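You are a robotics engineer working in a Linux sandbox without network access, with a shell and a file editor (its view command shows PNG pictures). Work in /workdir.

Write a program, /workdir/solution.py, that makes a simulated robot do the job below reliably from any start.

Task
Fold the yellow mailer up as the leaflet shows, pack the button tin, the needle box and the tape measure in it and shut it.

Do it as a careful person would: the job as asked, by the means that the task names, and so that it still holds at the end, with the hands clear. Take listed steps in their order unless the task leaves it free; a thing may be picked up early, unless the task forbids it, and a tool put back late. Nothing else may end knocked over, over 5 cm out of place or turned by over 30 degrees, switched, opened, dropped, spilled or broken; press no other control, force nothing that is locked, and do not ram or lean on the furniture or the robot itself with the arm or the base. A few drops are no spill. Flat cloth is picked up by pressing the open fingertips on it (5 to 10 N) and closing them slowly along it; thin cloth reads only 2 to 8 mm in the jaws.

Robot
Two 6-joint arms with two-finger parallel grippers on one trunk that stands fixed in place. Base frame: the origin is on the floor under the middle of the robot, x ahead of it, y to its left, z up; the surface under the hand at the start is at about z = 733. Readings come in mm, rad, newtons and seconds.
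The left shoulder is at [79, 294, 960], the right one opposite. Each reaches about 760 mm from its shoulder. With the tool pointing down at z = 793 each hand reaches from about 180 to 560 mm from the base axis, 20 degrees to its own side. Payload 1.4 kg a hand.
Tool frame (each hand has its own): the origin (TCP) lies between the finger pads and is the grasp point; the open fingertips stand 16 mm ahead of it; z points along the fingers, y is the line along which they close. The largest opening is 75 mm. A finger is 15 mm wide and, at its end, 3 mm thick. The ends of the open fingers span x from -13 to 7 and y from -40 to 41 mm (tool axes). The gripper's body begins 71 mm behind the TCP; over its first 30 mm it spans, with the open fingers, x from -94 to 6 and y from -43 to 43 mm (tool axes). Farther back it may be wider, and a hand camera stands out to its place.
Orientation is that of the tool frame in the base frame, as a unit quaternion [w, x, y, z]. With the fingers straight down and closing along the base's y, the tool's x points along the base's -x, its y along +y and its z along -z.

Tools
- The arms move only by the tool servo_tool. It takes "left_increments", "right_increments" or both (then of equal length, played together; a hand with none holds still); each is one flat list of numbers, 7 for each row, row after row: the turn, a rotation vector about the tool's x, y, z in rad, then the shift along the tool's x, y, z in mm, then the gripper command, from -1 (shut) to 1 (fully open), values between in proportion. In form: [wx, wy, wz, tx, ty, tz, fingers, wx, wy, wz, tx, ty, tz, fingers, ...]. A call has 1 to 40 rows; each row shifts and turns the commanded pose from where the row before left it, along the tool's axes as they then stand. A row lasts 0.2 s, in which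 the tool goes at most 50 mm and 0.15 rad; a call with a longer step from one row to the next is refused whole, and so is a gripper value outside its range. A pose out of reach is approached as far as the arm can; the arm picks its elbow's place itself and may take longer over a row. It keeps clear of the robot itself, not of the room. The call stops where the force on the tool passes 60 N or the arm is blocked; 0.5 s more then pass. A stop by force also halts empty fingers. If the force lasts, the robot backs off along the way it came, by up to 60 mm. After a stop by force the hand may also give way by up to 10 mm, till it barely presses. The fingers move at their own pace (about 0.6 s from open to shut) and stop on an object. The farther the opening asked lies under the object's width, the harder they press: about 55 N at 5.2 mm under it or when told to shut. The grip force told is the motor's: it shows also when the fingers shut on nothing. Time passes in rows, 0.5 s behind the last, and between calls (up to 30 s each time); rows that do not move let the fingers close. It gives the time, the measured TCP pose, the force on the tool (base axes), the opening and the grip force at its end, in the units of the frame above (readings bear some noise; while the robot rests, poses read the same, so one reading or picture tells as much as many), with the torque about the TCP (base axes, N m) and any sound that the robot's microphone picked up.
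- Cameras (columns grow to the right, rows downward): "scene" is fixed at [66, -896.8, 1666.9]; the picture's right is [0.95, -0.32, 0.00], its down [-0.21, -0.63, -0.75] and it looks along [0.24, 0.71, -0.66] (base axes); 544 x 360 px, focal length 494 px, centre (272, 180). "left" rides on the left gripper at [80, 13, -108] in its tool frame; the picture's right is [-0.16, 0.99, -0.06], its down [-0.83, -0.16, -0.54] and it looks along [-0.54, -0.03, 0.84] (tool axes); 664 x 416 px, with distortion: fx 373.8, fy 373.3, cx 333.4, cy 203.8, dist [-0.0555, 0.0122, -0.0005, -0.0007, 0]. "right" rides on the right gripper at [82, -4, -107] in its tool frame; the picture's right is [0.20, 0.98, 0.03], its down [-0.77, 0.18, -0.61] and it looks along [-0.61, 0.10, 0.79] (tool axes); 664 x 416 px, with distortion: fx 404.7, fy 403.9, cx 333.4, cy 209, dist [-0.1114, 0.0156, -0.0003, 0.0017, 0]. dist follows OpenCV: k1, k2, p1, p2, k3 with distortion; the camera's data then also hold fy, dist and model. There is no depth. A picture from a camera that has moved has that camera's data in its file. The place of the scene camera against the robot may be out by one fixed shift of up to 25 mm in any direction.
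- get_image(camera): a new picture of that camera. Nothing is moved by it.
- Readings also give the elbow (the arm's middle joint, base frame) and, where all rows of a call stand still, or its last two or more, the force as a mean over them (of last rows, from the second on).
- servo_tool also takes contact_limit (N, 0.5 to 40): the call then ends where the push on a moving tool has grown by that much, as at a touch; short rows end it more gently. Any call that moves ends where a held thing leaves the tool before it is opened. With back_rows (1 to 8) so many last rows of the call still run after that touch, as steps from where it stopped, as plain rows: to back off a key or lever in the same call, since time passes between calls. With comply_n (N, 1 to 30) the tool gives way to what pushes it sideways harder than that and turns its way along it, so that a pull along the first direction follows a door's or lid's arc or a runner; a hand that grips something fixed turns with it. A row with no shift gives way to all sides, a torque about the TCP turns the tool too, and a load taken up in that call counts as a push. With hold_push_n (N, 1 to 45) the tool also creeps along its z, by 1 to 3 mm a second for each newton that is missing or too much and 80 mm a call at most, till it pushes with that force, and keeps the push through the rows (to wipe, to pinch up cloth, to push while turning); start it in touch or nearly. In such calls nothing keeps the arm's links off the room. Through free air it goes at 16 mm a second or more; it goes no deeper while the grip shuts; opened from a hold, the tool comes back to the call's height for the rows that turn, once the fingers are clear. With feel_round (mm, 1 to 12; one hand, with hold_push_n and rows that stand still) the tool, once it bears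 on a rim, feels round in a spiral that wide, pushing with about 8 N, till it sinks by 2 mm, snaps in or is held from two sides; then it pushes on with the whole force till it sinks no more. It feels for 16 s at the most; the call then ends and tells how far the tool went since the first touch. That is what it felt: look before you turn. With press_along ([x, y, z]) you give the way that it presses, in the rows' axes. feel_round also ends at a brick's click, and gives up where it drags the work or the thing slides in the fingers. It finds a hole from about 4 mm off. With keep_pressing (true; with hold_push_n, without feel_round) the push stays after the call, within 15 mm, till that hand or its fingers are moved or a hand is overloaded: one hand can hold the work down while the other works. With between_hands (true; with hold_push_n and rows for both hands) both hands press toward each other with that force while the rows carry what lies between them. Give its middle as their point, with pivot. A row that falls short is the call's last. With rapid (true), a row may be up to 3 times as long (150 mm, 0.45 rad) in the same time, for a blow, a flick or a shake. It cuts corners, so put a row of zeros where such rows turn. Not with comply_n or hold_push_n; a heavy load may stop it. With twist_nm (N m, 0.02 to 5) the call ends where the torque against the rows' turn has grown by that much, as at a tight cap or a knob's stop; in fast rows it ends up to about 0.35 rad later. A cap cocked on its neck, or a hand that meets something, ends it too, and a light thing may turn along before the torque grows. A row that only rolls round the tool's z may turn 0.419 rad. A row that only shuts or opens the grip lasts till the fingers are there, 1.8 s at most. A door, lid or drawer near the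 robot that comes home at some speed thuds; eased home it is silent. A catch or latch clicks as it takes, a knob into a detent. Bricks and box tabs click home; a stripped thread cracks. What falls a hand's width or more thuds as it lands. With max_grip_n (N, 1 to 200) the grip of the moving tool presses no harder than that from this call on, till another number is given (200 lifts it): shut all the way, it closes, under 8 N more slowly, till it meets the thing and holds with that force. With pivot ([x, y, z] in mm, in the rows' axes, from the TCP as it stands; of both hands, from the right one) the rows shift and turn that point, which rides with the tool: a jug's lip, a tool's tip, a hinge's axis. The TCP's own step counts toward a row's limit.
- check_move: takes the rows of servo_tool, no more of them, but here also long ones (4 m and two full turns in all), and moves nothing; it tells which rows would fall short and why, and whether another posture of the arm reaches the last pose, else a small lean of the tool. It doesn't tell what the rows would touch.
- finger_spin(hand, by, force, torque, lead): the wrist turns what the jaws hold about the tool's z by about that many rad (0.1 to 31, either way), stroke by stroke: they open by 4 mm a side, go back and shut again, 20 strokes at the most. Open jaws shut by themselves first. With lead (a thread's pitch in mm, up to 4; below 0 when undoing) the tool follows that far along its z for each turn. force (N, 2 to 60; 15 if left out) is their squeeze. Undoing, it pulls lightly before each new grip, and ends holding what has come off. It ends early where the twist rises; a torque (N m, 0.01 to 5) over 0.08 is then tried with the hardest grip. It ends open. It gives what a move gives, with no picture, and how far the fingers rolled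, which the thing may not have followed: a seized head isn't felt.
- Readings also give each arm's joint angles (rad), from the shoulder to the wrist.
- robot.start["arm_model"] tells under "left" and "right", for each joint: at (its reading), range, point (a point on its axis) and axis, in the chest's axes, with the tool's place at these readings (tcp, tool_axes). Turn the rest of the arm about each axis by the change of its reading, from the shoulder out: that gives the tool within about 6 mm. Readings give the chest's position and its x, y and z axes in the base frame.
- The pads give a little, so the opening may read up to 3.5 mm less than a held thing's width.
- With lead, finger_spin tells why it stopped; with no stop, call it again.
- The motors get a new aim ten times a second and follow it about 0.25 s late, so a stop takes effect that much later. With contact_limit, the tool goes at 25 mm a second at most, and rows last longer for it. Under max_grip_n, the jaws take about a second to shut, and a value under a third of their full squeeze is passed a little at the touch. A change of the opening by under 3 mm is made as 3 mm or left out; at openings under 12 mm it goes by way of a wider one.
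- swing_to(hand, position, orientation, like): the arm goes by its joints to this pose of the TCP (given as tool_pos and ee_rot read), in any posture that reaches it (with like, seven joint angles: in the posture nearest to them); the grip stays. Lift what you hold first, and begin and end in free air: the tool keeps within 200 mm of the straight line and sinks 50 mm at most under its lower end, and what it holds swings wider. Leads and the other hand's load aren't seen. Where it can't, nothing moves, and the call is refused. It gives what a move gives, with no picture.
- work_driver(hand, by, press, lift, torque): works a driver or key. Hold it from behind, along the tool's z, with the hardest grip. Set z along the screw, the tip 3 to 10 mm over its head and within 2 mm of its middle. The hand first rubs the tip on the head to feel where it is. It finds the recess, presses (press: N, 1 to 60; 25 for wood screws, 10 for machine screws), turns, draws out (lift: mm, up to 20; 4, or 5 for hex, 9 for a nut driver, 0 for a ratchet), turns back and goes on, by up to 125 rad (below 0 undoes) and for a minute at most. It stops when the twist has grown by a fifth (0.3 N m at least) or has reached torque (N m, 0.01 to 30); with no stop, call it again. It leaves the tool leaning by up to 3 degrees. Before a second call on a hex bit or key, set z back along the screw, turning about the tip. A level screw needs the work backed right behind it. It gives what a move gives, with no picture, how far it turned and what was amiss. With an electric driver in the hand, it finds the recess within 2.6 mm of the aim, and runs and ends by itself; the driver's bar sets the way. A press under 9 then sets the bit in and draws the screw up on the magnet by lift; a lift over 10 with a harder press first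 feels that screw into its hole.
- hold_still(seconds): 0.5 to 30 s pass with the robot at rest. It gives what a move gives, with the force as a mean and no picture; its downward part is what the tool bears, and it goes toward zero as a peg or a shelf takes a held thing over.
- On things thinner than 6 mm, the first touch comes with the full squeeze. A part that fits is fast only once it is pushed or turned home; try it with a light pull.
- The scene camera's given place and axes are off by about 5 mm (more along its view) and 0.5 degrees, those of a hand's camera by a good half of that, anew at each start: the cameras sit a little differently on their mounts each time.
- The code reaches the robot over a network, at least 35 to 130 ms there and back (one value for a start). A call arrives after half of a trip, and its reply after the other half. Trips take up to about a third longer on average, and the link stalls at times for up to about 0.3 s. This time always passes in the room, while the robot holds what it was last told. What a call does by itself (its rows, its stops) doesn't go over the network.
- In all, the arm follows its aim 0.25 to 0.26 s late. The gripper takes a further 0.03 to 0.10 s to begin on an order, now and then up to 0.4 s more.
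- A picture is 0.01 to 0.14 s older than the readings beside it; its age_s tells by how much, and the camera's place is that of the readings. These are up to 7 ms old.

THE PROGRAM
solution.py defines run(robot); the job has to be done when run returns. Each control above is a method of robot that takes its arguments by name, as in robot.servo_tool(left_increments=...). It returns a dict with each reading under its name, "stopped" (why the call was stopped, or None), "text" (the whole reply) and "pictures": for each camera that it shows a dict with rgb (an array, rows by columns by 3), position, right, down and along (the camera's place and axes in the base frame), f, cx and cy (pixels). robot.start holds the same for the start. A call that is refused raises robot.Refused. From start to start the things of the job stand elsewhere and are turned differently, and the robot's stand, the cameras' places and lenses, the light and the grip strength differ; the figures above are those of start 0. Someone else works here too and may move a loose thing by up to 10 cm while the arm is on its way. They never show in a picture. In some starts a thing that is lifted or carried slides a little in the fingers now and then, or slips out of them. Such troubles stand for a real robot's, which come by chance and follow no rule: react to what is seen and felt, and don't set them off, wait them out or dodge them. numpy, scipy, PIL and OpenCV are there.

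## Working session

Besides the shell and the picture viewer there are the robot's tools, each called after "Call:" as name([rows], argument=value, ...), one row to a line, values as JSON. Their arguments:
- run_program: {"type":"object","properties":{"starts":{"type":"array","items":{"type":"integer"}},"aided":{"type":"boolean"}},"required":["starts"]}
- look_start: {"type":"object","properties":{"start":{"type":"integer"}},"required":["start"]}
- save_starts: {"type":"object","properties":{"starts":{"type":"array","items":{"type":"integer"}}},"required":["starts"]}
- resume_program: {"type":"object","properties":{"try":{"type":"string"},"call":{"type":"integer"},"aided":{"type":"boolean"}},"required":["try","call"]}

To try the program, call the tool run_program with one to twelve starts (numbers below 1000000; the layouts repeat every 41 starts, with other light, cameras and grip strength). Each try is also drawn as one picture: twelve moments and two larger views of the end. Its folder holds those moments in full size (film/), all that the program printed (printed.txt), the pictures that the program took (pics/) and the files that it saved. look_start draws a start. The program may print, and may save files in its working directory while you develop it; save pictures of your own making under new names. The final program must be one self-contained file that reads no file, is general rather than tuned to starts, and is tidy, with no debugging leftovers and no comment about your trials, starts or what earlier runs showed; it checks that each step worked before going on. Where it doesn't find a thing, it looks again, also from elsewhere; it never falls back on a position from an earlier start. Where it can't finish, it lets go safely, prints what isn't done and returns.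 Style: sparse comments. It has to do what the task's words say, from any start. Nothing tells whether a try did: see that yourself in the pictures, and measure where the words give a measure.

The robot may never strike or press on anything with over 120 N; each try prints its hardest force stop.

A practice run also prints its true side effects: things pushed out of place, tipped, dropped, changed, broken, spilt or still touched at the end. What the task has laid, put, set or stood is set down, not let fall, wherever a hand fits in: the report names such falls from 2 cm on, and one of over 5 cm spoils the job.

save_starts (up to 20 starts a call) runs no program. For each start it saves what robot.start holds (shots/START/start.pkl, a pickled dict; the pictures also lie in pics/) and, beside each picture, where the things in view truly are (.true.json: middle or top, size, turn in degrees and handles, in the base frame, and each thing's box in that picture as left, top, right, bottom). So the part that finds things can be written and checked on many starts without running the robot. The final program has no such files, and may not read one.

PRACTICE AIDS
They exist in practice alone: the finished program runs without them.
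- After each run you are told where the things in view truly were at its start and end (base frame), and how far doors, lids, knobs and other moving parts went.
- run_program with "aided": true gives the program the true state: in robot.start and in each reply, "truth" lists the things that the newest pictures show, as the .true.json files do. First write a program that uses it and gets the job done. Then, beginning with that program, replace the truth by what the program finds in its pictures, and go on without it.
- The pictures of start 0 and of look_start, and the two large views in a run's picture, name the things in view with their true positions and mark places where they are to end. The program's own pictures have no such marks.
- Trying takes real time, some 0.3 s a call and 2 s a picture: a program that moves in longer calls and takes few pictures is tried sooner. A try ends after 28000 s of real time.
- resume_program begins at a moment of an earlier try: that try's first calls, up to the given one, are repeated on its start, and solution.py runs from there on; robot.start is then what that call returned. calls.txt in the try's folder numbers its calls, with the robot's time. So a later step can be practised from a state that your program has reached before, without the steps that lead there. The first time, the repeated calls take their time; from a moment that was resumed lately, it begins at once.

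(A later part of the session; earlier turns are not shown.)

```bash
cd /workdir && cat runs/136_start27/log.txt | cut -c1-220 | tail -80
```

```text
  50   58s survey: box(283,-109,-63) err(0,0,0)
CK 0 survey call 50
  54   button tin (484,-272,733) seen (488,-274,733,-1) true(491,-269,746,-15,0)
  58   button tin (488,-274,733) seen (487,-273,733,8) true(491,-269,746,-15,0)
  76   button tin (400,-385,733) seen (397,-385,733,1) true(404,-383,746,-42,0)
  81   tape measure (240,272,733) seen (242,274,733,6) true(230,272,744,-82,0)
  85   tape measure (242,274,733) seen (242,276,735,-3) true(230,272,744,-82,0)
 100   tape measure (397,384,733) seen (402,385,733,1) true(386,388,744,16,0)
 105   needle box (460,236,733) seen (463,236,733,84) true(452,241,744,-91,0)
 109   needle box (463,236,733) seen (462,236,735,87) true(452,241,744,-91,0)
     c 128 168.3 l 3 g-0.11 200 open 33.2 gf 1.1 (459,254,756) F (1,0,0)
     c 129 174.5 l 3 g-0.12 200 open 33.3 gf 0.9 (459,254,756) F (-1,0,1)
     c 130 175.9 l 3 g-0.13 200 open 33.0 gf 2.6 (459,254,756) F (0,1,0)
  ! 130 ['stopped in row 3 (left hand): the held thing left the tool; the commanded pose is now the measured one']
     c 131 176.7 l 1 g-0.13 200 open 33.0 gf 2.4 (459,254,757) F (0,0,-1)
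     c 131 176.7 r 1 g1.00 200 open 75.0 gf 0.0 (331,-369,900) F (0,0,-1)
     c 132 177.8 l 3 g-0.13  open 33.0 gf 2.6 (459,254,791) F (2,0,-2)
     c 133 183.3 l 24 g-0.13  open 33.0 gf 2.5 (385,489,785) F (1,0,-2)
     c 134 184.3 l 2 g-0.13  open 32.8 gf 2.2 (384,489,756) F (2,1,2)
     c 139 188.6 l 3 g-0.13  open 32.6 gf 1.3 (386,488,750) F (1,0,4)
 145   needle box (399,484,733) seen (404,486,733,29) true(382,488,744,30,0)
      resync right (-1,-1,0) (0,0,0)
      resync left (-1,0,0) (0,0,0)
 154  207s look_round 697 0.94: box(283,-108,-63) err(0,0,0)
 165  227s look_round 859 0.95: box(309,-3,-88) err(3,-1,-1)
 167  228s square_up: box(309,-3,-88) err(3,-1,-1)
CK 1 square_up call 167
 217  274s study: box(310,-3,-88) err(0,0,0)
CK 2 study call 217
 221  280s look_round 831 0.94: RbE=0~0 box(310,-3,-88) err(0,0,0)
 226  290s crease_back_ear 191 0.99: RbE=0~-0 box(310,-2,-88) err(0,0,0) l e(-2,1,4) P(0,0,-20) g0
 235  309s crease_back_ear 177 0.84: RbE=88~90 box(311,-3,-88) err(1,-1,0) l e(-2,1,4) P(0,0,-20) g0
 239  317s crease_back_ear: box(311,-3,-88) err(1,-1,0)
CK 3 crease_back_ear 1 call 239
 244  321s look_round 882 0.94: LbE=0~1 box(310,-2,-88) err(0,0,0)
 249  332s crease_back_ear 164 0.99: LbE=0~-0 box(310,-3,-88) err(0,0,0) r e(0,-2,0) P(0,0,-20) g0
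 258  351s crease_back_ear 163 0.84: LbE=89~92 box(311,-3,-87) err(1,0,0) r e(0,-2,0) P(0,0,-20) g0
 262  358s crease_back_ear: box(311,-3,-87) err(1,0,0)
CK 4 crease_back_ear -1 call 262
 267  362s look_round 898 0.96: b=~0 box(309,-3,-88) err(-1,0,0)
 281  392s raise_back 344 0.97: b=17~17 box(309,-2,-87) err(-1,0,0) r e(-1,-3,0) P(0,0,-20) g0
 293  414s raise_back 310 0.91: b=30~28 box(309,-3,-87) err(-1,0,0) r e(-1,-3,0) P(0,0,-20) g0
 305  435s raise_back 316 0.93: b=30~29 box(309,-2,-87) err(0,1,0) r e(-1,-3,0) P(0,0,-20) g0
 317  456s raise_back 308 0.91: b=31~30 box(309,-2,-87) err(-1,0,0) r e(-1,-3,0) P(0,0,-20) g0
 329  478s raise_back 311 0.92: b=31~30 box(309,-2,-87) err(-1,1,0) r e(-1,-3,0) P(0,0,-20) g0
 341  499s raise_back 313 0.93: b=32~30 box(309,-2,-87) err(-1,0,0) r e(-1,-4,0) P(0,0,-20) g0
  >> trouble: the back wall does not stand up
 356  518s look_round 819 0.95: b=~32 box(308,-3,-87) err(-2,0,0)
 370  546s raise_back 305 0.91: b=32~30 box(309,-2,-87) err(-1,0,1) r e(-1,-2,1) P(0,0,-20) g0
 382  567s raise_back 318 0.94: b=32~30 box(309,-2,-87) err(-1,0,1) r e(-1,-2,1) P(0,0,-20) g0
 394  589s raise_back 308 0.91: b=32~30 box(309,-3,-87) err(-1,0,1) r e(-1,-2,1) P(0,0,-20) g0
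 406  610s raise_back 304 0.90: b=32~30 box(309,-2,-87) err(-1,0,1) r e(-1,-2,1) P(0,0,-20) g0
 418  631s raise_back 306 0.91: b=32~30 box(309,-2,-87) err(0,1,1) r e(-1,-2,1) P(0,0,-20) g0
 430  653s raise_back 307 0.91: b=32~31 box(309,-2,-87) err(-1,0,1) r e(-1,-2,1) P(0,0,-20) g0
  >> trouble: the back wall does not stand up
 445  671s look_round 785 0.93: b=~32 box(309,-2,-87) err(-1,0,1)
 459  699s raise_back 309 0.91: b=32~30 box(309,-2,-87) err(0,0,0) r e(0,-3,1) P(0,0,-20) g0
 471  720s raise_back 290 0.86: b=32~30 box(309,-2,-87) err(-1,0,0) r e(0,-3,1) P(0,0,-20) g0
 483  742s raise_back 296 0.87: b=32~30 box(309,-2,-87) err(-1,0,0) r e(0,-3,1) P(0,0,-20) g0
 495  763s raise_back 292 0.86: b=32~30 box(309,-1,-87) err(-1,0,0) r e(0,-3,1) P(0,0,-20) g0
 507  784s raise_back 309 0.91: b=32~30 box(309,-1,-87) err(-1,0,0) r e(0,-3,1) P(0,0,-20) g0
 519  805s raise_back 304 0.90: b=32~31 box(309,-1,-87) err(-1,0,0) r e(0,-3,1) P(0,0,-20) g0
  >> trouble: the back wall does not stand up
FAILED
 533  821s end: box(309,-1,-87) err(-1,0,0)
real 1186s
```

```bash
cd /workdir && cat src/walls.py
```

```text
class Walls(Setup):
    """Folds the tray. A crease springs back by about a third, so each is bent well past where it is to stand."""

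    def hold(self, s, x, y, axes, gap=0, push=(0, 0, -20)):
        self.lift(s)
        self.go({s: [self.pose(s, (x, y, z), axes, gap) for z in (93, 11)]})
        self.go({s: [self.pose(s, (x, y, 4), axes, gap, push=force) for force in ((0, 0, 0), push * UP, push)]}, 30)

    def crease_back_ear(self, s):
        ear, upright, most = HAND[s] + ' back ear', (-90, 180, 7), 148

        def rim(x, z, push=(0, 0, 0)):
            return self.pose(s, (x, 81, z), upright, 60, (1, 0, 0), push)

        def prying(a, force):
            (c, n), lift = cs(a), min(a / 25, 1)
            return rim(95 + 54 * c, 1 + 54 * n, (-force * c - lift * n, 0, lift * c - force * n))

        def face(a, force=0.0):
            (c, n), over = cs(a), np.clip((a - 70) / 50, 0, 1)
            return self.pose(s, (95 + 36 * c + 1.5 * n, 81, 1.5 + 36 * n - 1.5 * c), (-90, 180, 7 + 15 * over),
                             45 - 10 * over, (1, 0, 0), (-force * n, 0, force * c))

        self.find_mailer({ear: (0, 120)})
        self.hold(-s, 28, 81, (0, 170, 33))
        for force in (6, 8, 4.5, 7, 9):
            self.go({s: rim(159, 70)})
            self.look([s], {ear: (0, 120)})
            if self.box[ear] < 25:
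                self.go({s: rim(154, 8)})
                self.go({s: [rim(153, 0, (0, 0, -2)), rim(149, 0, (-2, 0, -4)), rim(149, 0, (-force, 0, -4))]}, 25)
                self.go({s: [prying(a, force) for a in np.linspace(0, 30, 5)]}, 50, rest=1)
                self.go({s: [rim(130, 28, (-2, 0, 0)), face(70, 2.2)]}, 50)
            else:
                self.go({s: [rim(159, 28), face(70)]}, 60)
            self.go({s: [face(a, 2.2) for a in np.linspace(90, most, 4)]}, 50)
            self.rig.wait(6)
            self.go({s: [face(110), face(80), face(80).moved(50 * UP), rim(159, 90)]}, 70)
            self.look([s], {ear: (0, 120)})
            if self.box[ear] > 85:
                return self.park(-s)
            if self.box[ear] > 50:
                most = min(170, most + (95 - self.box[ear]) / 0.7)
        raise Trouble('the %s does not stand up' % ear)

    def take_ear(self, s, r=19, out=None, lean=3):
        """Pinches a back ear, as a handle for the back wall."""
        def pinch():
            (c, n), t = cs(self.box['back']), out or 24 + self.box['back'] / 9
            return self.pose(s, (95, 59 + r * c - t * n, 1.5 + r * n + t * c), (-90, 90, lean), 30)

        self.go({s: pinch().moved(self.way(s, 0, -self.box['back'] / 3, 60))})
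        self.go({s: pinch()})
        if not 0.8 < self.grip(s) < 7:
            raise Trouble('the back ear is not in the fingers')
        return self.aim(s)

    def raise_back(self, s):
        self.find_mailer({'back': (0, 90)})
        self.hold(-s, 15, 8, (0, 175, 33))
        for _ in range(6):
            start = self.box['back']
            if start > 36:
                return self.park(-s)
            pinch = self.take_ear(s)
            way = [self.swung(pinch, (0, 59, 1.5), rx(a), rx(start + a) @ vec(0, -0.8, 0.5) * min(a / 5, 4))
                   for a in np.linspace(0, 50, 11)]
            with suppress(Trouble):
                self.go({s: [pose for pose in way if self.rig.reaches(HAND[s], pose)]}, 60)
            self.rig.wait(5)
            self.go({s: [self.swung(pinch, (0, 59, 1.5), rx(a)) for a in (35, 17)]}, 60)
            self.let_go(s)
            self.park(s)
            self.look([s], {'back': (0, 90)})
        raise Trouble('the back wall does not stand up')

    def advance(self):
        """Carries the mailer ahead by both back ears, to make room for the work on the front wall."""
        goal = self.berth(max(WORK + 30, self.table.front + 110))
        if goal['x'] - self.box['x'] > 8 or abs(self.box['yaw'] + 90) > 12:
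            pinches = {s: self.take_ear(s) for s in HAND}
            shift, twist = origin(goal) - origin(self.box), rz(-90 - self.box['yaw'])
            self.go({s: self.swung(pinch, (0, 0, 0), twist).moved(shift) for s, pinch in pinches.items()}, 40, rest=2)
            self.box = goal
            for s in HAND:
                self.let_go(s)
            self.find_mailer({'back': (10, 90)})

    def start_front(self, s):
        """Holds the front wall down and tips the rest up, so that a finger fits under the wall afterwards."""
        for _ in range(3):
            self.find_mailer({'front': (0, 60), 'back': (10, 90)})
            if self.box['front'] > 11:
                return
            self.advance()
            self.hold(-s, 10, -90, (0, 170, 33))
            pinch = self.take_ear(s)
            self.go({s: [self.swung(pinch, (0, -59, 1.5), rx(a), rx(a) @ vec(0, -0.4, 0.9) * min(a / 8, 2.3))
                         for a in np.linspace(0, 50, 8)]}, 70)
            self.rig.wait(5)
            self.go({s: [self.swung(pinch, (0, -59, 1.5), rx(a)) for a in (35, 20)]}, 60)
            self.lift(-s, 70)
            self.go({s: pinch}, 60)
            self.let_go(s)
        raise Trouble('the front wall stays flat')

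    def raise_front(self, s):
        def face(a, r=44):
            c, n = cs(a)
            axes = 0, np.interp(a, (50, 110), (90, 115)), 38
            return self.pose(s, (22, -59 - r * c - 4 * n, 1.5 + r * n - 4 * c), axes), self.way(s, 0, n, c)

        most = 154
        self.find_mailer({'front': (0, 100)})
        for n in range(4):
            start = self.box['front']
            under = max(8, start - 25)
            self.go({s: [face(under, 62)[0].moved(90 * UP), face(under, 62)[0], face(under + 1, 48)[0]]})
            self.hold(-s, 0, 37, (0, 180, 42), 32, (0, -3, -26))
            self.rig.bear(HAND[s], [face(a) for a in np.linspace(start, most, 8)], 2)
            self.rig.wait(6)
            self.go({s: [face(a)[0] for a in (110, 85, 60)]}, 60)
            self.park(s)
            self.find_mailer({'front': (0, 110), 'back': (10, 90)})
            # A wall that leans out lifts its ears, and the side walls then don't close over them.
            if self.box['front'] > 84 - n:
                return
            if self.box['front'] > 50:
                most = min(163, most + (87 - self.box['front']) / 0.6)
        raise Trouble('the front wall does not stand up')

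    def on_front(self, s, z=25, gap=0, force=0):
        return self.pose(s, (49 + 0.3 * (z - 25), -60.5, z), (0, 180, 34), gap, push=(0, 0, -force))

    def clamp_front(self, s, force):
        self.lift(s)
        self.go({s: [self.on_front(s, 100, 44), self.on_front(s, 25, 44)]})
        if not 0.8 < self.grip(s) < 7:
            raise Trouble('the front wall is not in the fingers')
        self.go({s: self.on_front(s, force=force)})

    def centre_tray(self, ranges={}):
        """Finds the tray, and brings it back before the robot by its front wall if it has strayed."""
        for _ in range(3):
            fit = self.find_mailer(ranges)
            goal = self.berth(max(WORK, self.table.front + 72))
            if self.box['lid'] > 14 or (abs(origin(goal) - origin(self.box)).max() < 13 and abs(self.box['yaw'] + 90) < 5):
                return fit
            s = 1 if self.box['yaw'] + 90 + self.box['y'] / 3 < 0 else -1
            self.clamp_front(s, 0)
            self.box = goal
            self.go({s: self.on_front(s)}, 60, rest=1)
            self.rig.settle(HAND[s], within=3)
            self.let_go(s)
        return self.find_mailer(ranges)

    def sweep_front_ear(self, s):
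        def face(a, force=0.0):
            c, n = cs(a)
            return self.pose(s, (95 + 27 * c + 7 * n, -59.5 + 27 * n - 7 * c, 36), (np.clip(a - 185, -150, -95), 0, 0),
                             push=(-force * n, force * c, 0))

        ear, most = HAND[s] + ' front ear', 139
        self.centre_tray({'front': (50, 110), ear: (-35, 120)})
        self.clamp_front(-s, 18)
        for _ in range(4):
            self.look([s], {'front': (70, 100)})
            start = self.box[ear]
            self.go({s: [face(start - 25).moved(60 * UP), face(start - 25)]})
            self.go({s: [face(a, min((a - start) / 20, 2.5)) for a in np.linspace(start, most, 8)]}, 60)
            self.rig.wait(6)
            self.go({s: [face(110), face(70), face(70).moved(50 * UP)]}, 70)
            self.park(s)
            self.look([s], {ear: (-35, 130)})
            if self.box[ear] > 83:
                return self.let_go(-s)
            if self.box[ear] > 50:
                most = min(165, most + (90 - self.box[ear]) / 0.7)
        raise Trouble('the %s does not stay in' % ear)
```

```bash
cd /workdir && cat src/setup.py
```

```text
MIDDLE, CENTROID = vec(0, 62, 0), vec(0, 55, 0)
# Inside corners of the blank's outline: where a fingertip is set down, and where it is then aimed.
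NOTCHES = {'front': ((170, -76, 0), (149, -60, 0)), 'back': ((170, 76, 0), (149, 60, 0)),
           'wing': ((132, 127, 0), (99, 116, 0)), 'tuck': ((104, 240, 0), (84, 222, 0))}
THUMB = (0, -130, 0), (0, -108, 0)
PAIRS = [('back', 'front'), ('front', 'back'), ('tuck', 'front'), ('front', 'tuck'), ('wing', 'front'), ('front', 'wing'),
         ('wing', 'wing')]


def middle_of(box):
    return origin(box) + rz(box['yaw']) @ MIDDLE


def placed_at(box, middle, yaw):
    x, y, _ = middle - rz(yaw) @ MIDDLE
    return {**box, 'x': x, 'y': y, 'yaw': yaw}


def partway(a, b, t):
    return placed_at(a, (1 - t) * middle_of(a) + t * middle_of(b), a['yaw'] + t * wrap(b['yaw'] - a['yaw']))


def pushed(box, notch, way):
    """Where the flat blank gets to while a fingertip that pushes it this way goes 20 mm."""
    spin = np.cross(notch - CENTROID, way) / 120 ** 2
    step = 20 / np.linalg.norm(way + np.cross(spin, notch - CENTROID))
    return placed_at(box, middle_of(box) + step * rz(box['yaw']) @ way, box['yaw'] + np.degrees(step * spin[2]))


def swept(a, b):
    return np.concatenate([carry(frames(partway(a, b, t)), OWNER[::2], EDGE[::2]) for t in np.linspace(0, 1, 30)])


def hover(pose):
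    """Where a hand's camera sees well what it would take at this pose."""
    return pose.moved(70 * UP + np.clip(65 - 190 * pose.R[2, 0], 0, 65) * unit(pose.R[:, 0] * (1, 1, 0)))


def leaning(pose):
    return abs(pose.R[2, 1]) > 0.1


class Setup(Bench):
    """Finds everything, clears the work place and slides the mailer about."""

    def survey(self):
        for _ in range(3):
            views = self.tour(OVERVIEW + STUDY[::2])
            score, blank = find_blank(views[:2 * len(OVERVIEW)], self.box)
            blank = score > 0.5 and self.sight.study(views, blank)
            if blank:
                self.box = blank
                found = find_things([self.sight.placed(view) for view in views], blank['z'])
                self.things = {name: thing for name, (score, thing) in found.items() if score > 0.45}
                self.table = Table(views, blank, self.things.values())
                if len(self.things) == len(THINGS):
                    return
        raise Trouble('not found: ' + (', '.join(set(THINGS) - set(self.things)) if self.table else 'the mailer'))

    def study(self):
        for _ in range(2):
            blank = self.sight.study(self.tour(STUDY[::-1]), self.box)
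            if blank:
                self.box = blank
                return
            self.find_mailer()
        print('the close pictures of the blank disagree; going by the first survey')

    def berth(self, x):
        """The mailer squared up before the robot, as far ahead up to x as there is room for it."""
        for x in np.arange(x, 300, -5.0):
            goal = {**self.box, 'x': x, 'y': 0.0, 'yaw': -90.0}
            edges = carry(frames(goal), OWNER, EDGE)
            if self.table.room(edges[edges[:, 2] < goal['z'] + 80]) > 24:
                break
        return goal

    def route(self, goal):
        """Places by which the mailer gets to a goal without touching anything fixed."""
        for x in np.arange(goal['x'] + 62, 330, -5.0):
            if self.table.room(vec(x, 0, 0)) > 265:
                break
        stops = [self.box, *(placed_at(goal, vec(x, 0, 0), box['yaw']) for box in (self.box, goal)), goal]
        return stops[next((k for k in (3, 2) if self.passable(stops[k])), 1):]

    def passable(self, goal):
        return self.table.room(swept(self.box, goal)) >= min(18, self.table.room(swept(self.box, self.box)) - 4)

    def track(self, s, points, swings=(0, 60, -70)):
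        """Poses that slide the shut fingertips along the table through these points, as far as the arm can."""
        path = []
        for p, step in zip(points, np.diff(points, axis=0, prepend=points[:1])):
            way, home = step / max(np.linalg.norm(step), 1e-3), homeward(s, p)
            leans = [(home + 180, tilt) for tilt in range(0, 57, 7)] + [(180, 15), (180, 30)]
            poses = (Pose(p + tilt / 10 * UP, stance(home + s * swings[0], toward, tilt), 0, 2.2 * (way - UP))
                     for toward, tilt in leans)
            pose = next((pose for pose in poses if self.rig.reaches(HAND[s], pose, pose.moved(40 * UP))), None)
            # Friction wedges a fingertip against the table where it is pushed ahead of its arm.
            if not pose or self.table.depth(p) < 8 or UP @ self.rig.give(HAND[s], pose) @ (UP - 1.45 * way) < 0:
                return max(path, self.track(s, points, swings[1:]) if swings[1:] else [], key=len)
            path.append(pose)
        return path

    def push(self, paths):
        self.go({s: [*self.rig.detour(HAND[s], path[0].moved(40 * UP)), path[0].moved(9 * UP)]
                 for s, path in paths.items()})
        self.go({s: path[0].moved(push=-3 * UP) for s, path in paths.items()}, 30, rest=1)
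        paths = {s: [pose.moved((self.at(s).p - path[0].p) * UP, push=pose.push) for pose in path]
                 for s, path in paths.items()}
        self.go(paths, 60, rest=1)
        self.go({s: path[-1].moved(push=0.3 * path[-1].push) for s, path in paths.items()}, rest=1)
        self.go({s: [self.at(s).moved(gap=0), self.at(s).moved(40 * UP, 0)] for s in paths})

    def steer(self, goal):
        """Takes the flat blank toward a goal between two fingertips in opposite notches, as far as they can."""
        stages, best = [self.box] + [partway(self.box, goal, t) for t in np.linspace(0, 1, 13)], [(), ()]
        for pair in PAIRS:
            for k in (1, -1):
                points = {s: np.array([origin(box) + rz(box['yaw']) @ (vec(k * s, 1, 1) * NOTCHES[notch][i > 0])
                                       for i, box in enumerate(stages)]) for s, notch in zip(HAND, pair)}
                dx, dy, _ = (points[-1] - points[1]).T
                free = dy + 0.4 * np.maximum(abs(dx) - 270, 0) > 185
                # A fingertip that twists far in the narrow notch by a wing jams there.
                for s in (s for s, notch in zip(HAND, pair) if notch == 'wing'):
                    twist = homeward(s, points[s].T) - [box['yaw'] for box in stages]
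                    free &= abs(wrap(twist - twist[1])) < 36
                count = np.cumprod(free).sum()
                if count > len(best):
                    best = max(best, list(zip(*(self.track(s, points[s][:count]) for s in HAND))), key=len)
        if len(best) > 3:
            self.push(dict(zip(HAND, zip(*best))))
            self.box = stages[len(best) - 1]
        return len(best) > 3

    def shove(self):
        """Brings the flat blank nearer to the work place with one fingertip in a notch."""
        def astray(box):
            return np.linalg.norm(middle_of(box) - (WORK + 30, 0, box['z'])) + 2 * abs(wrap(box['yaw'] + 90))

        options = []
        for entry, notch in (np.array(ends) * (k, 1, 1) for ends in (*NOTCHES.values(), THUMB) for k in (1, -1)):
            for way in (unit(CENTROID - notch), *(rz(a) @ unit(notch - entry) for a in (-38, 38))):
                stages = [self.box]
                while len(stages) < 6 and astray(pushed(stages[-1], notch, way)) < astray(stages[-1]) - 4:
                    stages.append(pushed(stages[-1], notch, way))
                points = [origin(box) + rz(box['yaw']) @ p for box, p in zip(stages[:1] + stages, [entry] + 6 * [notch])]
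                for s in HAND if len(stages) > 1 else ():
                    path = self.track(s, points) if s * points[0][1] < 150 else []
                    goal = stages[max(len(path) - 2, 0)]
                    if len(path) > 2 and self.passable(goal) and self.table.depth(middle_of(goal)) > 100:
                        options.append((astray(goal) + s * points[0][1] / 20, s, path, goal))
        if not options:
            raise Trouble('the mailer is out of reach')
        _, s, path, goal = min(options, key=lambda option: option[0])
        self.withdraw(-s)
        self.push({s: path})
        self.box = goal

    def square_up(self):
        for n in range(12):
            goal = self.berth(WORK - 8)
            stops = self.route(goal)
            self.clear(np.concatenate([swept(a, b) for a, b in zip([self.box] + stops, stops)]))
            self.find_mailer()
            if np.linalg.norm(origin(goal) - origin(self.box)) < 9 + n and abs(wrap(self.box['yaw'] + 90)) < 3 + n / 2:
                self.box['yaw'] = wrap(self.box['yaw'] + 90) - 90
                return
            if not self.steer(self.route(goal)[0]):
                self.shove()
        raise Trouble('the mailer will not slide into place')

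    def in_the_way(self, p, sweep):
        return (abs(p[1]) < 365 - 0.8 * max(0, p[0] - 520)
                or np.linalg.norm(sweep[:, :2] - p[:2], axis=1).min() < 65)

    def clear(self, sweep):
        for _ in range(8):
            names = [name for name, thing in self.things.items() if self.in_the_way(thing.p, sweep)]
            if not names:
                return
            self.put_aside(max(names, key=lambda name: abs(self.things[name].p[1])), sweep)
        raise Trouble('the work place cannot be cleared')

    def grasp_at(self, thing, bearing, tilt, lean=0):
        gap, deeper = min(75, 2 * thing.half[1] + 26), max(0, tilt - 25) / 4
        R = rz(bearing) @ rx(lean) @ stance(0, 180, tilt)
        return Pose(thing.p + rz(bearing) @ vec(-deeper, 0, 6 + gap / 2 * abs(R[2, 1])), R, gap)

    def grasps(self, thing, tilts, leans=(0,)):
        """The ways to take a thing, best first: side, tilt and pose."""
        others = np.concatenate([np.r_[t.outline(), [t.p]] for t in self.things.values() if t.name != thing.name])
        options = []
        for s in HAND:
            home = homeward(s, thing.p)
            for bearing in home + np.arange(-105, 106, 15) if thing.round else (thing.yaw, thing.yaw + 180):
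                for rank, tilt in enumerate(tilts):
                    for lean in leans:
                        pose = self.grasp_at(thing, bearing, tilt, lean)
                        near = abs((others - thing.p) @ rz(bearing))[:, :2] - (24, pose.gap / 2 + 12)
                        cost = (abs(wrap(bearing - home)) / 90 + rank + abs(lean) / 2 + s * thing.p[1] / 30
                                + max(0, 8 - near.max(1).min()))
                        options.append((cost, s, tilt, pose))
        for _, s, tilt, pose in sorted(options, key=lambda option: option[0]):
            if self.rig.reaches(HAND[s], pose, hover(pose)) and all(map(self.spares_mailer, (pose, hover(pose)))):
                yield s, tilt, pose

    def sighted(self, thing, views, z=None):
        masks = [~tones(view, self.box['z']).bare & (view.card == 0) for view in views]
        if z is None:
            near = (np.linalg.norm((GRID - thing.p)[..., :2], axis=2) < 130) & (self.table.distance > 10)
            score, seen = find_things(views, self.box['z'], near)[thing.name]
            guess = seen if score > 0.45 else thing
        else:
            guess = Thing(thing.name, vec(*thing.p[:2], z), thing.yaw)
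        seen, share = fit_thing(views, masks, guess)
        return seen if share > 0.85 else None

    def seek(self, name):
        for stops in (OVERVIEW, OVERVIEW[::-1]):
            score, self.things[name] = find_things(self.tour(stops), self.box['z'], self.table.distance > 10)[name]
            if score > 0.45:
                return self.park(*HAND)
        raise Trouble('the %s is not to be found' % name)

    def inspect(self, s, thing, pose):
        """Brings a hand over the pose at which it would take a thing; gives the thing as it is seen from there."""
        self.withdraw(-s)
        self.lift(s)
        if abs(pose.p[0] - self.aim(s).p[0]) > 220:
            self.withdraw(s)
        self.go({s: self.rig.detour(HAND[s], hover(pose))}, 180)
        return self.sighted(thing, self.views(s))

    def pick(self, name, plan):
        """Takes a thing in the way that plan chooses for it as it is last seen; gives that choice."""
        for n in range(7):
            if n == 4:
                self.seek(name)
            thing = self.things[name]
            choice = plan(thing)
            if not choice:
                return None
            s, pose = choice[:2]
            seen = self.inspect(s, thing, pose)
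            if not seen:
                self.seek(name)
                continue
            self.things[name], twist = seen, 0 if seen.round else wrap(2 * (seen.yaw - thing.yaw)) / 2
            if np.linalg.norm(seen.p - thing.p) > 10 or abs(twist) > 8:
                continue
            pose = Pose(pose.p + seen.p - thing.p, rz(twist) @ pose.R, pose.gap)
            self.go({s: [pose.moved(36 * UP), pose.moved(6 * UP)]}, 70)
            self.go({s: pose.moved(-4 * UP, push=-5 * UP)}, 30, rest=2)
            # The touch tells the table's height here, and with it a close picture places the thing exactly.
            rise = self.at(s).lowest() - seen.p[2]
            close = rise < 13 and self.sighted(seen, self.views(s), seen.p[2] + rise)
            if close and np.linalg.norm((close.p - seen.p)[:2]) < 18:
                self.go({s: pose.moved(close.p - seen.p)}, 40, rest=1)
                self.rig.settle(HAND[s], within=1.5)
                width = 2 * seen.half[1]
                if 0.8 < (self.grip(s, force=7.5) if seen.round else self.grip_lightly(s, width)) / width < 1.17:
                    return choice
            self.loosen(s, pose.gap)
            self.lift(s)
        raise Trouble('the %s cannot be picked up' % name)

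    def level_way(self, s, goal):
        return [pose.moved((goal.p - pose.p) * UP, self.aim(s).gap) for pose in self.rig.detour(HAND[s], goal)]

    def deliver(self, s, name, way, landing):
        """Carries a thing low over the table, then along a way, and sets it down; tells whether it stayed held."""
        self.rig.carried, gap = {HAND[s]: 2 * self.things[name].half[1]}, self.aim(s).gap
        try:
            self.go({s: self.aim(s).moved(36 * UP)}, 70)
            for leg in (self.level_way(s, way[0]), [pose.moved(gap=gap) for pose in way[1:]]):
                if not self.rig.holds():
                    raise Trouble('it has slipped out')
                self.go({s: leg}, 100)
            self.rig.settle(HAND[s], within=1.5)
            self.go({s: [pose.moved(gap=gap, push=-2 * UP) for pose in landing]}, 30, rest=1)
            return True
        except Trouble as why:
            print('%s: %s' % (name, why))
            self.rig.wait(1)
            if self.rig.holds():
                self.go({s: self.aim(s).moved((landing[0].p - self.aim(s).p) * UP)}, 40, rest=1)
                self.loosen(s, self.at(s).gap + 10)
            return False
        finally:
            self.rig.carried, self.things[name].p = {}, vec(*self.at(s).p[:2], self.box['z'])

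    def fetch(self, s, thing):
        """Draws a thing that lies awkwardly at arm's length nearer, with the fingertips behind its nearer end."""
        home, along = homeward(s, thing.p), rz(thing.yaw)[:, 0]
        inward = rz(home)[:, 0]
        end = thing.p + np.sign(along @ inward) * (thing.half[0] - thing.half[1]) * along + 14 * UP
        path = [Pose(end + d * inward, stance(home, home + 180, 42), 0, inward - 1.2 * UP) for d in range(-36, 45, 6)]
        path = [pose for pose in path if self.rig.reaches(HAND[s], pose, pose.moved(40 * UP))]
        if len(path) < 6:
            raise Trouble('the %s is out of reach' % thing.name)
        self.push({s: path})
        thing.p = thing.p + 30 * inward

    def put_aside(self, name, sweep):
        """Sets a thing down beside the work place, turned so that it is easy to take again."""
        spots = [vec(x, y * s, self.box['z']) for x in range(260, 560, 20) for y in range(385, 560, 20) for s in HAND]
        spots = [p for p in spots if self.table.depth(p) > 70 and self.table.room(p) > 90
                 and np.linalg.norm(sweep[:, :2] - p[:2], axis=1).min() > 80
                 and all(np.linalg.norm(t.p - p) > 100 for t in self.things.values() if t.name != name)]

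        def plan(thing):
            for s, tilt, pose in self.grasps(thing, (20, 30, 10, 40, 0, -10, -20, -28), (0, 12, -12)):
                ends = [(p, tilt) for p in sorted(spots, key=lambda p: np.linalg.norm(p - thing.p) + 2 * abs(p[0] - 400))]
                if leaning(pose):
                    ends = [(thing.p + rz(homeward(s, thing.p)) @ vec(d, 0, 0), tilt)
                            for d, tilt in ((20, 20), (20, 30), (20, 40), (-30, -10), (-30, -20))]
                for p, tilt in ends[:60]:
                    down = self.grasp_at(Thing(name, p), homeward(s, p), tilt)
                    if self.rig.reaches(HAND[s], down):
                        return s, pose, down, Thing(name, p, homeward(s, p))

        choice = self.pick(name, plan)
        if not choice:
            thing = self.things[name]
            s = 1 if thing.p[1] < 0 else -1
            thing = self.things[name] = self.inspect(s, thing, self.grasp_at(thing, homeward(s, thing.p), 40)) or thing
            return plan(thing) or self.fetch(s, thing)
        s, pose, down, self.things[name] = choice
        if leaning(pose):
            # A leaning hand has the thing only by its edges, so it just turns it on the spot.
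            self.go({s: self.level_way(s, down.moved(3 * UP))}, 50, rest=1)
        else:
            self.deliver(s, name, [down.moved(36 * UP), down.moved(8 * UP)], [down])
        self.loosen(s, pose.gap)
        self.go({s: [self.aim(s).moved(36 * UP), hover(self.aim(s))]})
        seen = self.sighted(self.things[name], self.views(s))
        if seen:
            self.things[name] = seen
        else:
            self.seek(name)
```

```bash
cd /workdir && cat src/rig.py src/arm.py src/bench.py
```

```text
TIP = vec(0, 0, 16)


class Trouble(Exception):
    pass


class Pose:
    """Where a hand's fingertips (midway between them) are, its axes, its opening and the force it exerts."""

    def __init__(self, p, R, gap=0.0, push=(0, 0, 0)):
        self.p, self.R, self.gap, self.push = np.array(p, float), R, float(gap), np.array(push, float)

    def moved(self, d=(0, 0, 0), gap=None, push=(0, 0, 0)):
        return Pose(self.p + d, self.R, self.gap if gap is None else gap, push)

    def lowest(self):
        return self.p[2] - abs(self.R[2, :2]) @ (6, self.gap / 2)

    def toward(self, other, t):
        return Pose(self.p + t * (other.p - self.p), self.R @ turn(t * turn_of(self.R.T @ other.R)),
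                    self.gap + t * (other.gap - self.gap), self.push + t * (other.push - self.push))


def stance(camera, toward=0.0, tilt=0.0):
    """Tool axes: upright with the camera at this bearing, then tilted to point toward a bearing."""
    return rz(toward) @ ry(-tilt) @ rz(camera + 180 - toward) @ DOWN


class Rig:
    """Moves both hands through true poses."""

    def __init__(self, robot):
        self.robot, self.last = robot, robot.start
        self.arm = {h: Arm(h) for h in HANDS}
        self.sent, self.aim, self.q, self.lead = {h: self.read(h) for h in HANDS}, {}, {}, {}
        self.clicks, self.carried, self.adrift, self.chest = 0, {}, set(), 166
        for h in HANDS:
            self.adopt(h, self.last[h + '_opening'])

    def read(self, h):
        return np.array(self.last[h + '_tool_pos']), from_quat(self.last[h + '_ee_rot'])

    def angles(self, h):
        """The joint angles, with the flex under load that the motors don't see."""
        q = solve_arm(h, *self.read(h))[0]
        return q - FLEX * (solve_arm(h, *self.sent[h])[0] - self.lead[h] - q)

    def at(self, h):
        p, R = self.arm[h].true(self.angles(h))
        return Pose(p + R @ TIP, R, self.last[h + '_opening'])

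    def holds(self):
        return all(self.last[h + '_opening'] > 0.75 * width and self.last[h + '_grasp_force'] > 0.35
                   for h, width in self.carried.items())

    def adopt(self, h, gap):
        self.lead[h] = np.zeros(6)
        self.q[h], self.aim[h] = self.angles(h), self.at(h).moved(gap=gap)

    def rebase(self, h):
        p, R = self.arm[h].true(self.q[h])
        self.aim[h] = Pose(p + R @ TIP, R, self.aim[h].gap)

    def joints(self, h, pose):
        return self.arm[h].joints(pose.p - pose.R @ TIP, pose.R)

    def crowding(self, h, q, gap):
        """How far the hand and forearm come into the space kept free before the robot's chest."""
        solids = self.arm[h].solids(q, gap)
        corners = np.concatenate([*solids[:2], solids[2] + (16, 0, 0), solids[3], *solids[-2:]])
        return np.max(self.chest - corners[corners[:, 2] < 915, 0], initial=0)

    def reaches(self, h, *poses):
        for pose in poses:
            q, room = self.joints(h, pose)
            if room < 0.1 or self.crowding(h, q, pose.gap):
                return False
        return True

    def command(self, h, pose):
        q, room = self.joints(h, pose)
        if room < 0.005:
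            raise Trouble('the %s hand cannot reach %s' % (h, pose.p.round()))
        # The command leads each joint by its friction.
        lead = self.lead[h]
        self.lead[h] = np.clip(lead + 3 * (q - self.q[h]), np.minimum(lead, -DRAG), np.maximum(lead, DRAG))
        self.lead[h] += (np.clip(self.lead[h], -DRAG, DRAG) - self.lead[h]) * np.minimum(1, 10 * abs(q - self.q[h]))
        P, A, p, R = chain(h, q)
        wind = np.cross(A, p + R @ TIP - P) @ pose.push / STIFFNESS
        self.aim[h], self.q[h] = pose, q
        return Pose(*chain(h, q + self.lead[h] + wind)[2:], pose.gap)

    def row(self, h, pose):
        p0, R0 = self.sent[h]
        self.sent[h] = pose.p, pose.R
        return [*turn_of(R0.T @ pose.R), *(R0.T @ (pose.p - p0)), np.clip(pose.gap / 37.5 - 1, -1, 1)]

    def paced(self, orders):
        """The same orders, with steps put in where they lie more than a row apart."""
        steps = {h: [Pose(*self.sent[h])] for h in orders}
        for poses in zip(*orders.values()):
            legs = {h: (steps[h][-1], pose) for h, pose in zip(orders, poses)}
            n = int(max(max(np.linalg.norm(b.p - a.p) / 48, np.linalg.norm(turn_of(a.R.T @ b.R)) / 0.145)
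                        for a, b in legs.values())) + 1
            for h, (a, b) in legs.items():
                steps[h] += [a.toward(b, (k + 1) / n).moved(gap=b.gap) for k in range(n)]
        return {h: poses[1:] for h, poses in steps.items()}

    def send(self, orders, options):
        """Plays the first of these orders; gives those that are left."""
        orders, sent, done = self.paced(orders), dict(self.sent), 40
        idle = {h: self.read(h) for h in HANDS if h not in orders}
        rows = {h + '_increments': [float(x) for pose in poses[:done] for x in self.row(h, pose)]
                for h, poses in orders.items()}
        try:
            self.hear(self.robot.servo_tool(**rows, **options))
        except self.robot.Refused as why:
            self.sent = sent
            raise Trouble(str(why))
        stopped, short = self.last['stopped'], re.search(r'(left|right) hand out of reach.*?row\D*(\d+)', self.last['text'])
        if short and not stopped:
            for h, poses in orders.items():
                before, last = [Pose(*sent[h]), *poses][int(short[2]) - 1:][:2]
                end = before.toward(last, 0.5 if h == short[1] else 1)
                self.sent[h] = end.p, end.R
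            self.adrift |= set(orders)
            self.chest += 10 * ("robot's body" in self.last['text'] and np.linalg.norm(self.aim[short[1]].push) < 8)
            raise Trouble('the %s hand fell short' % short[1])
        if stopped:
            self.sent, self.adrift = {h: idle.get(h, self.read(h)) for h in HANDS}, set(HANDS)
            if not self.holds() or 'left the tool' not in stopped:
                raise Trouble('a move was cut short: %s' % stopped)
            # A stop also takes the push off the hand that holds the work.
            done = int(stopped.split('row')[1].split()[0])
            count = max(map(len, orders.values()))
            orders = {h: orders.get(h, [Pose(*sent[h], self.aim[h].gap)] * count) for h in HANDS}
            orders = {h: poses + poses[-1:] for h, poses in orders.items()}
        return {h: poses[done:] for h, poses in orders.items()}

    def play(self, paths, **options):
        gaps = {h: self.aim[h].gap for h in HANDS}
        try:
            orders = {h: [self.command(h, pose) for pose in path] for h, path in paths.items()}
            while all(orders.values()):
                orders = self.send(orders, options)
        except Trouble:
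            for h in self.adrift.union(paths):
                self.adopt(h, gaps[h] if h in self.carried or not gaps[h] else self.last[h + '_opening'])
            raise

    def resync(self, h):
        """After a stop the command is known only roughly. It lies midway between the rests reached from two sides."""
        self.adrift.discard(h)
        q, rests = solve_arm(h, *self.sent[h])[0], []
        for swing in (0.025, -0.025):
            self.send({h: [Pose(*chain(h, q + k * swing)[2:], self.aim[h].gap) for k in (1, 1, 0.5, 0, 0)]}, {})
            rests.append(solve_arm(h, *self.read(h))[0])
        self.sent[h], self.lead[h] = chain(h, np.mean(rests, axis=0))[2:], DRAG.copy()

    def hear(self, reply):
        self.last = reply
        self.clicks += reply['text'].count('click')

    def picture(self, h):
        reply = self.robot.get_image(camera=h)
        self.clicks += reply['text'].count('click')
        return reply['pictures'][h]

    def wait(self, seconds):
        self.hear(self.robot.hold_still(seconds=seconds))

    def go(self, ways, speed=120.0, rest=0, **options):
        """Takes each named hand through its poses, in step with the other."""
        ways = {h: [w] if isinstance(w, Pose) else list(w) for h, w in ways.items()}
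        paths = {h: [self.aim[h]] for h in ways}
        for i in range(max(map(len, ways.values()))):
            legs = {h: (paths[h][-1], w[min(i, len(w) - 1)]) for h, w in ways.items()}
            n = max(max(np.linalg.norm(b.p - a.p) / (0.2 * speed), np.linalg.norm(turn_of(a.R.T @ b.R)) / 0.125,
                        abs(b.gap - a.gap) / 25, np.linalg.norm(b.push - a.push) / 4, 1) for a, b in legs.values())
            n = int(np.ceil(n - 1e-6))
            for h, (a, b) in legs.items():
                paths[h] += [a.toward(b, (k + 1) / n) for k in range(n)]
        self.play({h: p[1:] + p[-1:] * rest for h, p in paths.items()}, **options)

    def detour(self, h, goal):
        """Poses on the way along which the joints turn evenly to a goal."""
        end = self.joints(h, goal)[0]
        way = np.linspace(self.q[h], end, 2 + int(5 * abs(end - self.q[h]).max()))[1:-1]
        return [Pose(p + R @ TIP + (self.crowding(h, q, goal.gap), 0, 0), R, goal.gap)
                for q, (p, R) in zip(way, map(self.arm[h].true, way))] + [goal]

    def settle(self, *hands, within=0.8):
        """Trims the commands of hands in free air till they stand where they should."""
        for _ in range(4):
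            off = [h for h in hands if np.linalg.norm(self.at(h).p - self.aim[h].p) > within]
            if not off:
                return
            for h in off:
                self.lead[h] = np.clip(self.lead[h] + self.q[h] - self.angles(h), -3 * DRAG, 3 * DRAG)
            self.play({h: [self.aim[h]] for h in off})

    def give(self, h, pose):
        """The matrix that tells how far (mm) the fingertips yield to a force."""
        P, A, p, R = chain(h, self.joints(h, pose)[0])
        levers = np.cross(A, p + R @ TIP - P)
        return levers.T / STIFFNESS @ levers

    def bear(self, h, steps, force=0.0, most=12.0, speed=70.0):
        """Follows (pose, way) steps against a resistance, pushing along each way as hard as it takes."""
        for i, (pose, way) in enumerate(steps + steps[-1:] * 4):
            self.go({h: pose.moved(push=pose.push + force * way)}, speed)
            lag = (pose.p - self.at(h).p) @ way
            if i >= len(steps) - 1 and (abs(lag) < 1.2 or force >= most):
                break
            force = np.clip(force + lag / (way @ self.give(h, pose) @ way), 0, most)
        return force

    def follow(self, ways, most=11.0):
        """Keeps the fingertips to these poses, whichever way a light load pushes them."""
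        push, count = {h: self.aim[h].push for h in ways}, max(map(len, ways.values()))
        for i in range(count + 4):
            self.go({h: way[min(i, len(way) - 1)].moved(push=push[h]) for h, way in ways.items()}, 40)
            lags = {h: self.aim[h].p - self.at(h).p for h in ways}
            if i >= count - 1 and max(map(np.linalg.norm, lags.values())) < 2:
                break
            for h, lag in lags.items():
                push[h] = push[h] + np.linalg.solve(self.give(h, self.aim[h]) + 0.5 * np.eye(3), lag)
                push[h] *= most / max(most, np.linalg.norm(push[h]))


# Expected size of an arm's reading errors: joint zeros, gains and sags (deg), link lengths,
# base shift and lean, tool shift, camera shift and lean.
ERRORS = np.r_[[2.5] * 6, [0.6] * 6, [0.5] * 6, [1.5] * 3, [8] * 3, [0.8] * 3, [1] * 3, [3] * 3, [0.4] * 3]
DRAG = np.radians([0.11, 0.45, 0.42, 0.28, 0.26, 0.26])
STIFFNESS = vec(78, 78, 78, 10.5, 10.5, 10) * 1000
FLEX = vec(0.25, 0.08, 0.08, 0.07, 0.07, 0.12)


class Arm:
    """Relates what an arm's motors read to where its tool truly is."""

    def __init__(self, hand):
        self.hand = hand
        self.errors = np.zeros(len(ERRORS))

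    def terms(self, q):
        P, A, _, R = chain(self.hand, q)
        spots = np.array([(P[1] + P[2]) / 2, (P[2] + P[3]) / 2, (P[3] + P[4]) / 2,
                          P[4] + 30 * R[:, 2], P[4] + 80 * R[:, 2]])
        weight = vec(13.7, 9.8, 4.4, 3.9, 6.9) / 1000
        lever = np.array([weight[max(j - 1, 0):] @ (spots[max(j - 1, 0):] - P[j]) for j in range(6)])
        load = (lever[:, 0] * A[:, 1] - lever[:, 1] * A[:, 0]) / vec(1, 8, 6, 1, 1, 1)
        return np.array([np.ones(6), q - vec(0.6, 0.7, 1.5, 0.7, 1.57, 0), load - vec(0, 0.8, 0.8, 0, 0, 0)])

    def true(self, q, errors=None, terms=None):
        e = self.errors if errors is None else errors
        terms = self.terms(q) if terms is None else terms
        P, _, p, R = chain(self.hand, q + np.radians((e[:18].reshape(3, 6) * terms).sum(0)))
        p = p + (e[18:21] / vec(264, FORE, 74)) @ (P[2:5] - P[1:4]) + R @ e[27:30]
        B = turn(np.radians(e[24:27]))
        return B @ (p - vec(400, 0, 750)) + vec(400, 0, 750) + e[21:24], B @ R

    def joints(self, p, R):
        """The readings at which the tool truly has this pose, and the room to the limits."""
        a, A = p, R
        for _ in range(3):
            b, B = self.true(solve_arm(self.hand, a, A)[0])
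            a, A = a + p - b, R @ B.T @ A
        return solve_arm(self.hand, a, A)

    def camera(self, q, mount, errors=None, terms=None):
        e = self.errors if errors is None else errors
        p, R = self.true(q, e, terms)
        return p + R @ (mount[0] + e[30:33]), R @ turn(np.radians(e[33:])) @ mount[1]

    def solids(self, q, gap):
        """Corners of convex solids around the fingers, the hand, its camera and the links."""
        p, R = self.true(q)
        finger = np.array([(x, gap / 2 + y, z) for z, back, thick in ((16, -6, 3), (-32, -50, 20), (-58, -92, 27))
                           for x in (6, back) for y in (0, thick)])
        cube = np.array([(x, y, z) for x in (-1, 1) for y in (-1, 1) for z in (-1, 1)])
        parts = [finger, finger * (1, -1, 1), cube * (50, 70, 20) + (-44, 0, -79), cube * 15 + (88, 0, -122)]
        P = chain(self.hand, q)[0]
        ends = [*P[1:5], p + R @ vec(-44, 0, -110)]
        ball = np.r_[np.eye(3), -np.eye(3), cube / 3 ** 0.5]
        return [part @ R.T + p for part in parts] + [np.r_[a + 48 * ball, b + 44 * ball] for a, b in zip(ends, ends[1:])]


HAND = {1: 'right', -1: 'left'}
WORK = 405
OVERVIEW = [((140, -90, 170), (-90, 0, 0), 75), ((260, -40, 300), (-160, 40, 20), 0), ((410, -60, 290), (-180, 130, 20), 0),
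            ((420, -190, 290), (-50, 20, 20), 0), ((350, -110, 300), (10, 60, 30), 0), ((230, -20, 300), (0, 100, 10), 75)]
OVER_TRAY = [((170, -88, 150), (-90, 180, 15), 75)]
BESIDE_LID = [((190, -58, 195), (-30, 150, 29), 75), ((190, -58, 122), (-30, 150, 42), 75)]
STUDY = [((120, -50, 120), (0, 100, 38), 75), ((110, -40, 190), (-20, 130, 35), 0), ((120, 40, 200), (-10, 180, 35), 75),
         ((80, 40, 120), (0, 175, 25), 0), ((140, 20, 110), (-45, 0, 0), 75), ((200, 0, 110), (-60, 160, 30), 0),
         ((70, 60, 100), (-90, 180, 35), 75), ((150, 60, 100), (-90, 180, 10), 0), ((115, -40, 110), (-90, 90, 27), 75),
         ((130, 20, 170), (-110, 75, 30), 0), ((110, -60, 120), (-135, 0, 0), 75), ((130, -20, 130), (-90, 90, 15), 0)]


def wrap(deg):
    return (deg + 180) % 360 - 180


def cs(deg):
    return np.cos(np.radians(deg)), np.sin(np.radians(deg))


def homeward(s, p):
    """The bearing from a place to this side's shoulder."""
    return np.degrees(np.arctan2(-300 * s - p[1], 60 - p[0]))


class Bench:
    """The mailer and the hands about it. A side is 1 for the right hand and -1 for the left. Poses are given for
    the right hand, in the mailer's frame (x to its right, y toward its lid), and mirrored for the left."""

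    def __init__(self, robot):
        self.rig = Rig(robot)
        self.sight = Sight(self.rig)
        self.box = dict(x=WORK, y=0, z=730, yaw=-90, **dict.fromkeys(CREASES, 0.0))
        self.table, self.things, self.posts = None, {}, OVER_TRAY

    def way(self, s, *v):
        return rz(self.box['yaw']) @ (vec(s, 1, 1) * v)

    def pose(self, s, p, axes, gap=0, pad=(0, 0, 0), push=(0, 0, 0)):
        """With pad, p is the place of the fingertip that lies on that side."""
        R = stance(*axes) if isinstance(axes, tuple) else axes
        R = rz(self.box['yaw']) @ (vec(s, 1, 1)[:, None] * R * vec(1, s, 1))
        shift = R[:, 1] * np.sign(R[:, 1] @ self.way(s, *pad)) * gap / 2
        return Pose(origin(self.box) + self.way(s, *p) - shift, R, gap, self.way(s, *push))

    def fixed(self, s, p, axes, gap):
        """A pose about the middle of the work place, wherever the mailer lies."""
        pose, R = self.pose(s, p, axes, gap), rz(-90 - self.box['yaw'])
        return Pose(vec(WORK, 0, self.box['z']) + R @ (pose.p - origin(self.box)), R @ pose.R, gap)

    def swung(self, pose, pivot, R, push=(0, 0, 0)):
        M = rz(self.box['yaw'])
        pivot, R = origin(self.box) + M @ pivot, M @ R @ M.T
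        return Pose(pivot + R @ (pose.p - pivot), R @ pose.R, pose.gap, M @ push)

    def aim(self, s):
        return self.rig.aim[HAND[s]]

    def at(self, s):
        return self.rig.at(HAND[s])

    def go(self, ways, speed=120.0, rest=0, **options):
        self.rig.go({HAND[s]: way for s, way in ways.items()}, speed, rest, **options)

    def grip(self, s, gap=0, force=200):
        for _ in range(4):
            before = self.at(s).gap
            self.rig.play({HAND[s]: [self.aim(s).moved(gap=gap)] * 4}, max_grip_n=force)
            if force > 50 or abs(self.at(s).gap - before) < 0.5:
                break
        return self.at(s).gap

    def grip_lightly(self, s, width):
        """Tries ever narrower openings till the thing is felt, since a force limit is passed at the touch."""
        enough = 1.9
        for gap in np.arange(width + 4.2, width - 7, -0.3):
            self.rig.play({HAND[s]: [self.aim(s).moved(gap=gap + more) for more in (4.5, 4.5, 0)]}, max_grip_n=200)
            force = self.rig.last[HAND[s] + '_grasp_force']
            if force > enough:
                break
            # The first touch reads high, as it also shifts the thing.
            if force > 0.3:
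                enough = 1.2
        return self.at(s).gap

    def loosen(self, s, gap):
        self.grip(s, gap, 4.5)
        self.grip(s, gap)

    def lift(self, s, z=100):
        aim = self.aim(s)
        if aim.push.any() or aim.p[2] < self.box['z'] + z - 1:
            tops = [aim.moved(rz(homeward(s, aim.p)) @ vec(back, 0, max(0, self.box['z'] + z - aim.p[2])))
                    for back in range(0, 70, 10)]
            self.go({s: [aim.moved(), next((top for top in tops if self.rig.reaches(HAND[s], top)), tops[0])]})

    def let_go(self, s, gap=30):
        self.go({s: self.at(s).moved(gap=self.aim(s).gap)}, rest=2)
        free = self.aim(s).moved(gap=max(gap, self.aim(s).gap))
        self.go({s: [free, free, free.moved(-50 * free.R[:, 2])]}, max_grip_n=200)

    def come_round(self, s):
        """Lifts a hand; from far behind the upright lid, it also comes back by the side."""
        self.lift(s)
        if self.box['back'] > 45 and self.aim(s).p[0] > self.box['x'] + 150:
            self.withdraw(s)

    def park(self, *sides, post=0):
        for s in sides:
            self.come_round(s)
        shift = np.clip(origin(self.box) - (WORK, 0, 0), (-70, -30, 0), (50, 30, 0))
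        self.go({s: self.rig.detour(HAND[s], self.fixed(s, *self.posts[post]).moved(shift)) for s in sides}, 180)
        for s in sides:
            if HAND[s] in self.rig.adrift:
                self.rig.resync(HAND[s])

    def withdraw(self, s):
        self.lift(s)
        self.go({s: self.rig.detour(HAND[s], self.fixed(s, (370, -90, 150), (-90, 0, 0), 75))}, 180)

    def views(self, *sides):
        self.rig.wait(0.5)
        return [self.sight.view(HAND[s]) for s in sides]

    def tour(self, stops):
        views = []
        for s in HAND:
            self.come_round(s)
        for stop in stops:
            self.go({s: self.rig.detour(HAND[s], self.fixed(s, *stop)) for s in HAND}, 200)
            views += self.views(*HAND)
        return views

    def match(self, views, state, ranges, slack):
        loose = {k: 1.0 if state[k] == 0 else 3.0 for k in CREASES}
        place = dict(x=slack, y=slack, yaw=slack / 2)
        state = search(views, state, ranges)
        rough = refine(views, state, {**place, **dict.fromkeys(ranges, 6.0)}, radii=(14, 10, 7, 5)).state
        return refine(views, search(views, rough, ranges), {**place, **loose, **dict.fromkeys(ranges, 6.0)},
                      radii=(7, 5, 3, 2.5))

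    def look(self, sides, ranges={}, earlier=[]):
        """Updates the mailer's place, and the named creases within their ranges, from these hands' cameras."""
        views = earlier + self.views(*sides)
        fit = self.match(views, self.box, ranges, 4.0)
        for state in (self.box, fit.state) if fit.share < 0.72 else ():
            def moved(d):
                return {**state, **{k: self.box[k] + x for k, x in zip(PLACE, d * (1, 1, 0.6))}}
            shift = climb(lambda d: likeness(views, moved(d), 0), np.zeros(3), (16, 6, 2))
            fit = max(fit, self.match(views, moved(shift), ranges, 6.0), key=lambda f: f.met * f.share)
        if fit.share < 0.45 or fit.met < 25:
            raise Trouble('the mailer is not as expected')
        self.box.update({k: fit.state[k] for k in (*PLACE, *ranges)})
        return fit

    def find_mailer(self, ranges={}):
        def look_round():
            views = []
            for post in range(1, len(self.posts)):
                self.park(*HAND, post=post)
                views += self.views(*HAND)
            self.park(*HAND)
            return self.look(HAND, ranges, views)

        try:
            return look_round()
        except Trouble:
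            views = self.tour(OVERVIEW)
            self.box.update(find_blank(views, self.box)[1])
            self.box.update({k: v for k, v in self.match(views, self.box, ranges, 10).state.items() if k in PLACE})
            return look_round()

    def spares_mailer(self, pose):
        x, y, z = ((carry(frames(self.box), OWNER, EDGE) - pose.p) @ pose.R).T
        hand = (x < 10) & (x > np.maximum(z - 10, -100)) & (abs(y) < pose.gap / 2 + 6 - z / 3) & (abs(z + 100) < 100)
        return not (hand | (abs(np.c_[x - 55, y, z + 137]) < (55, 22, 22)).all(1)).any()
```

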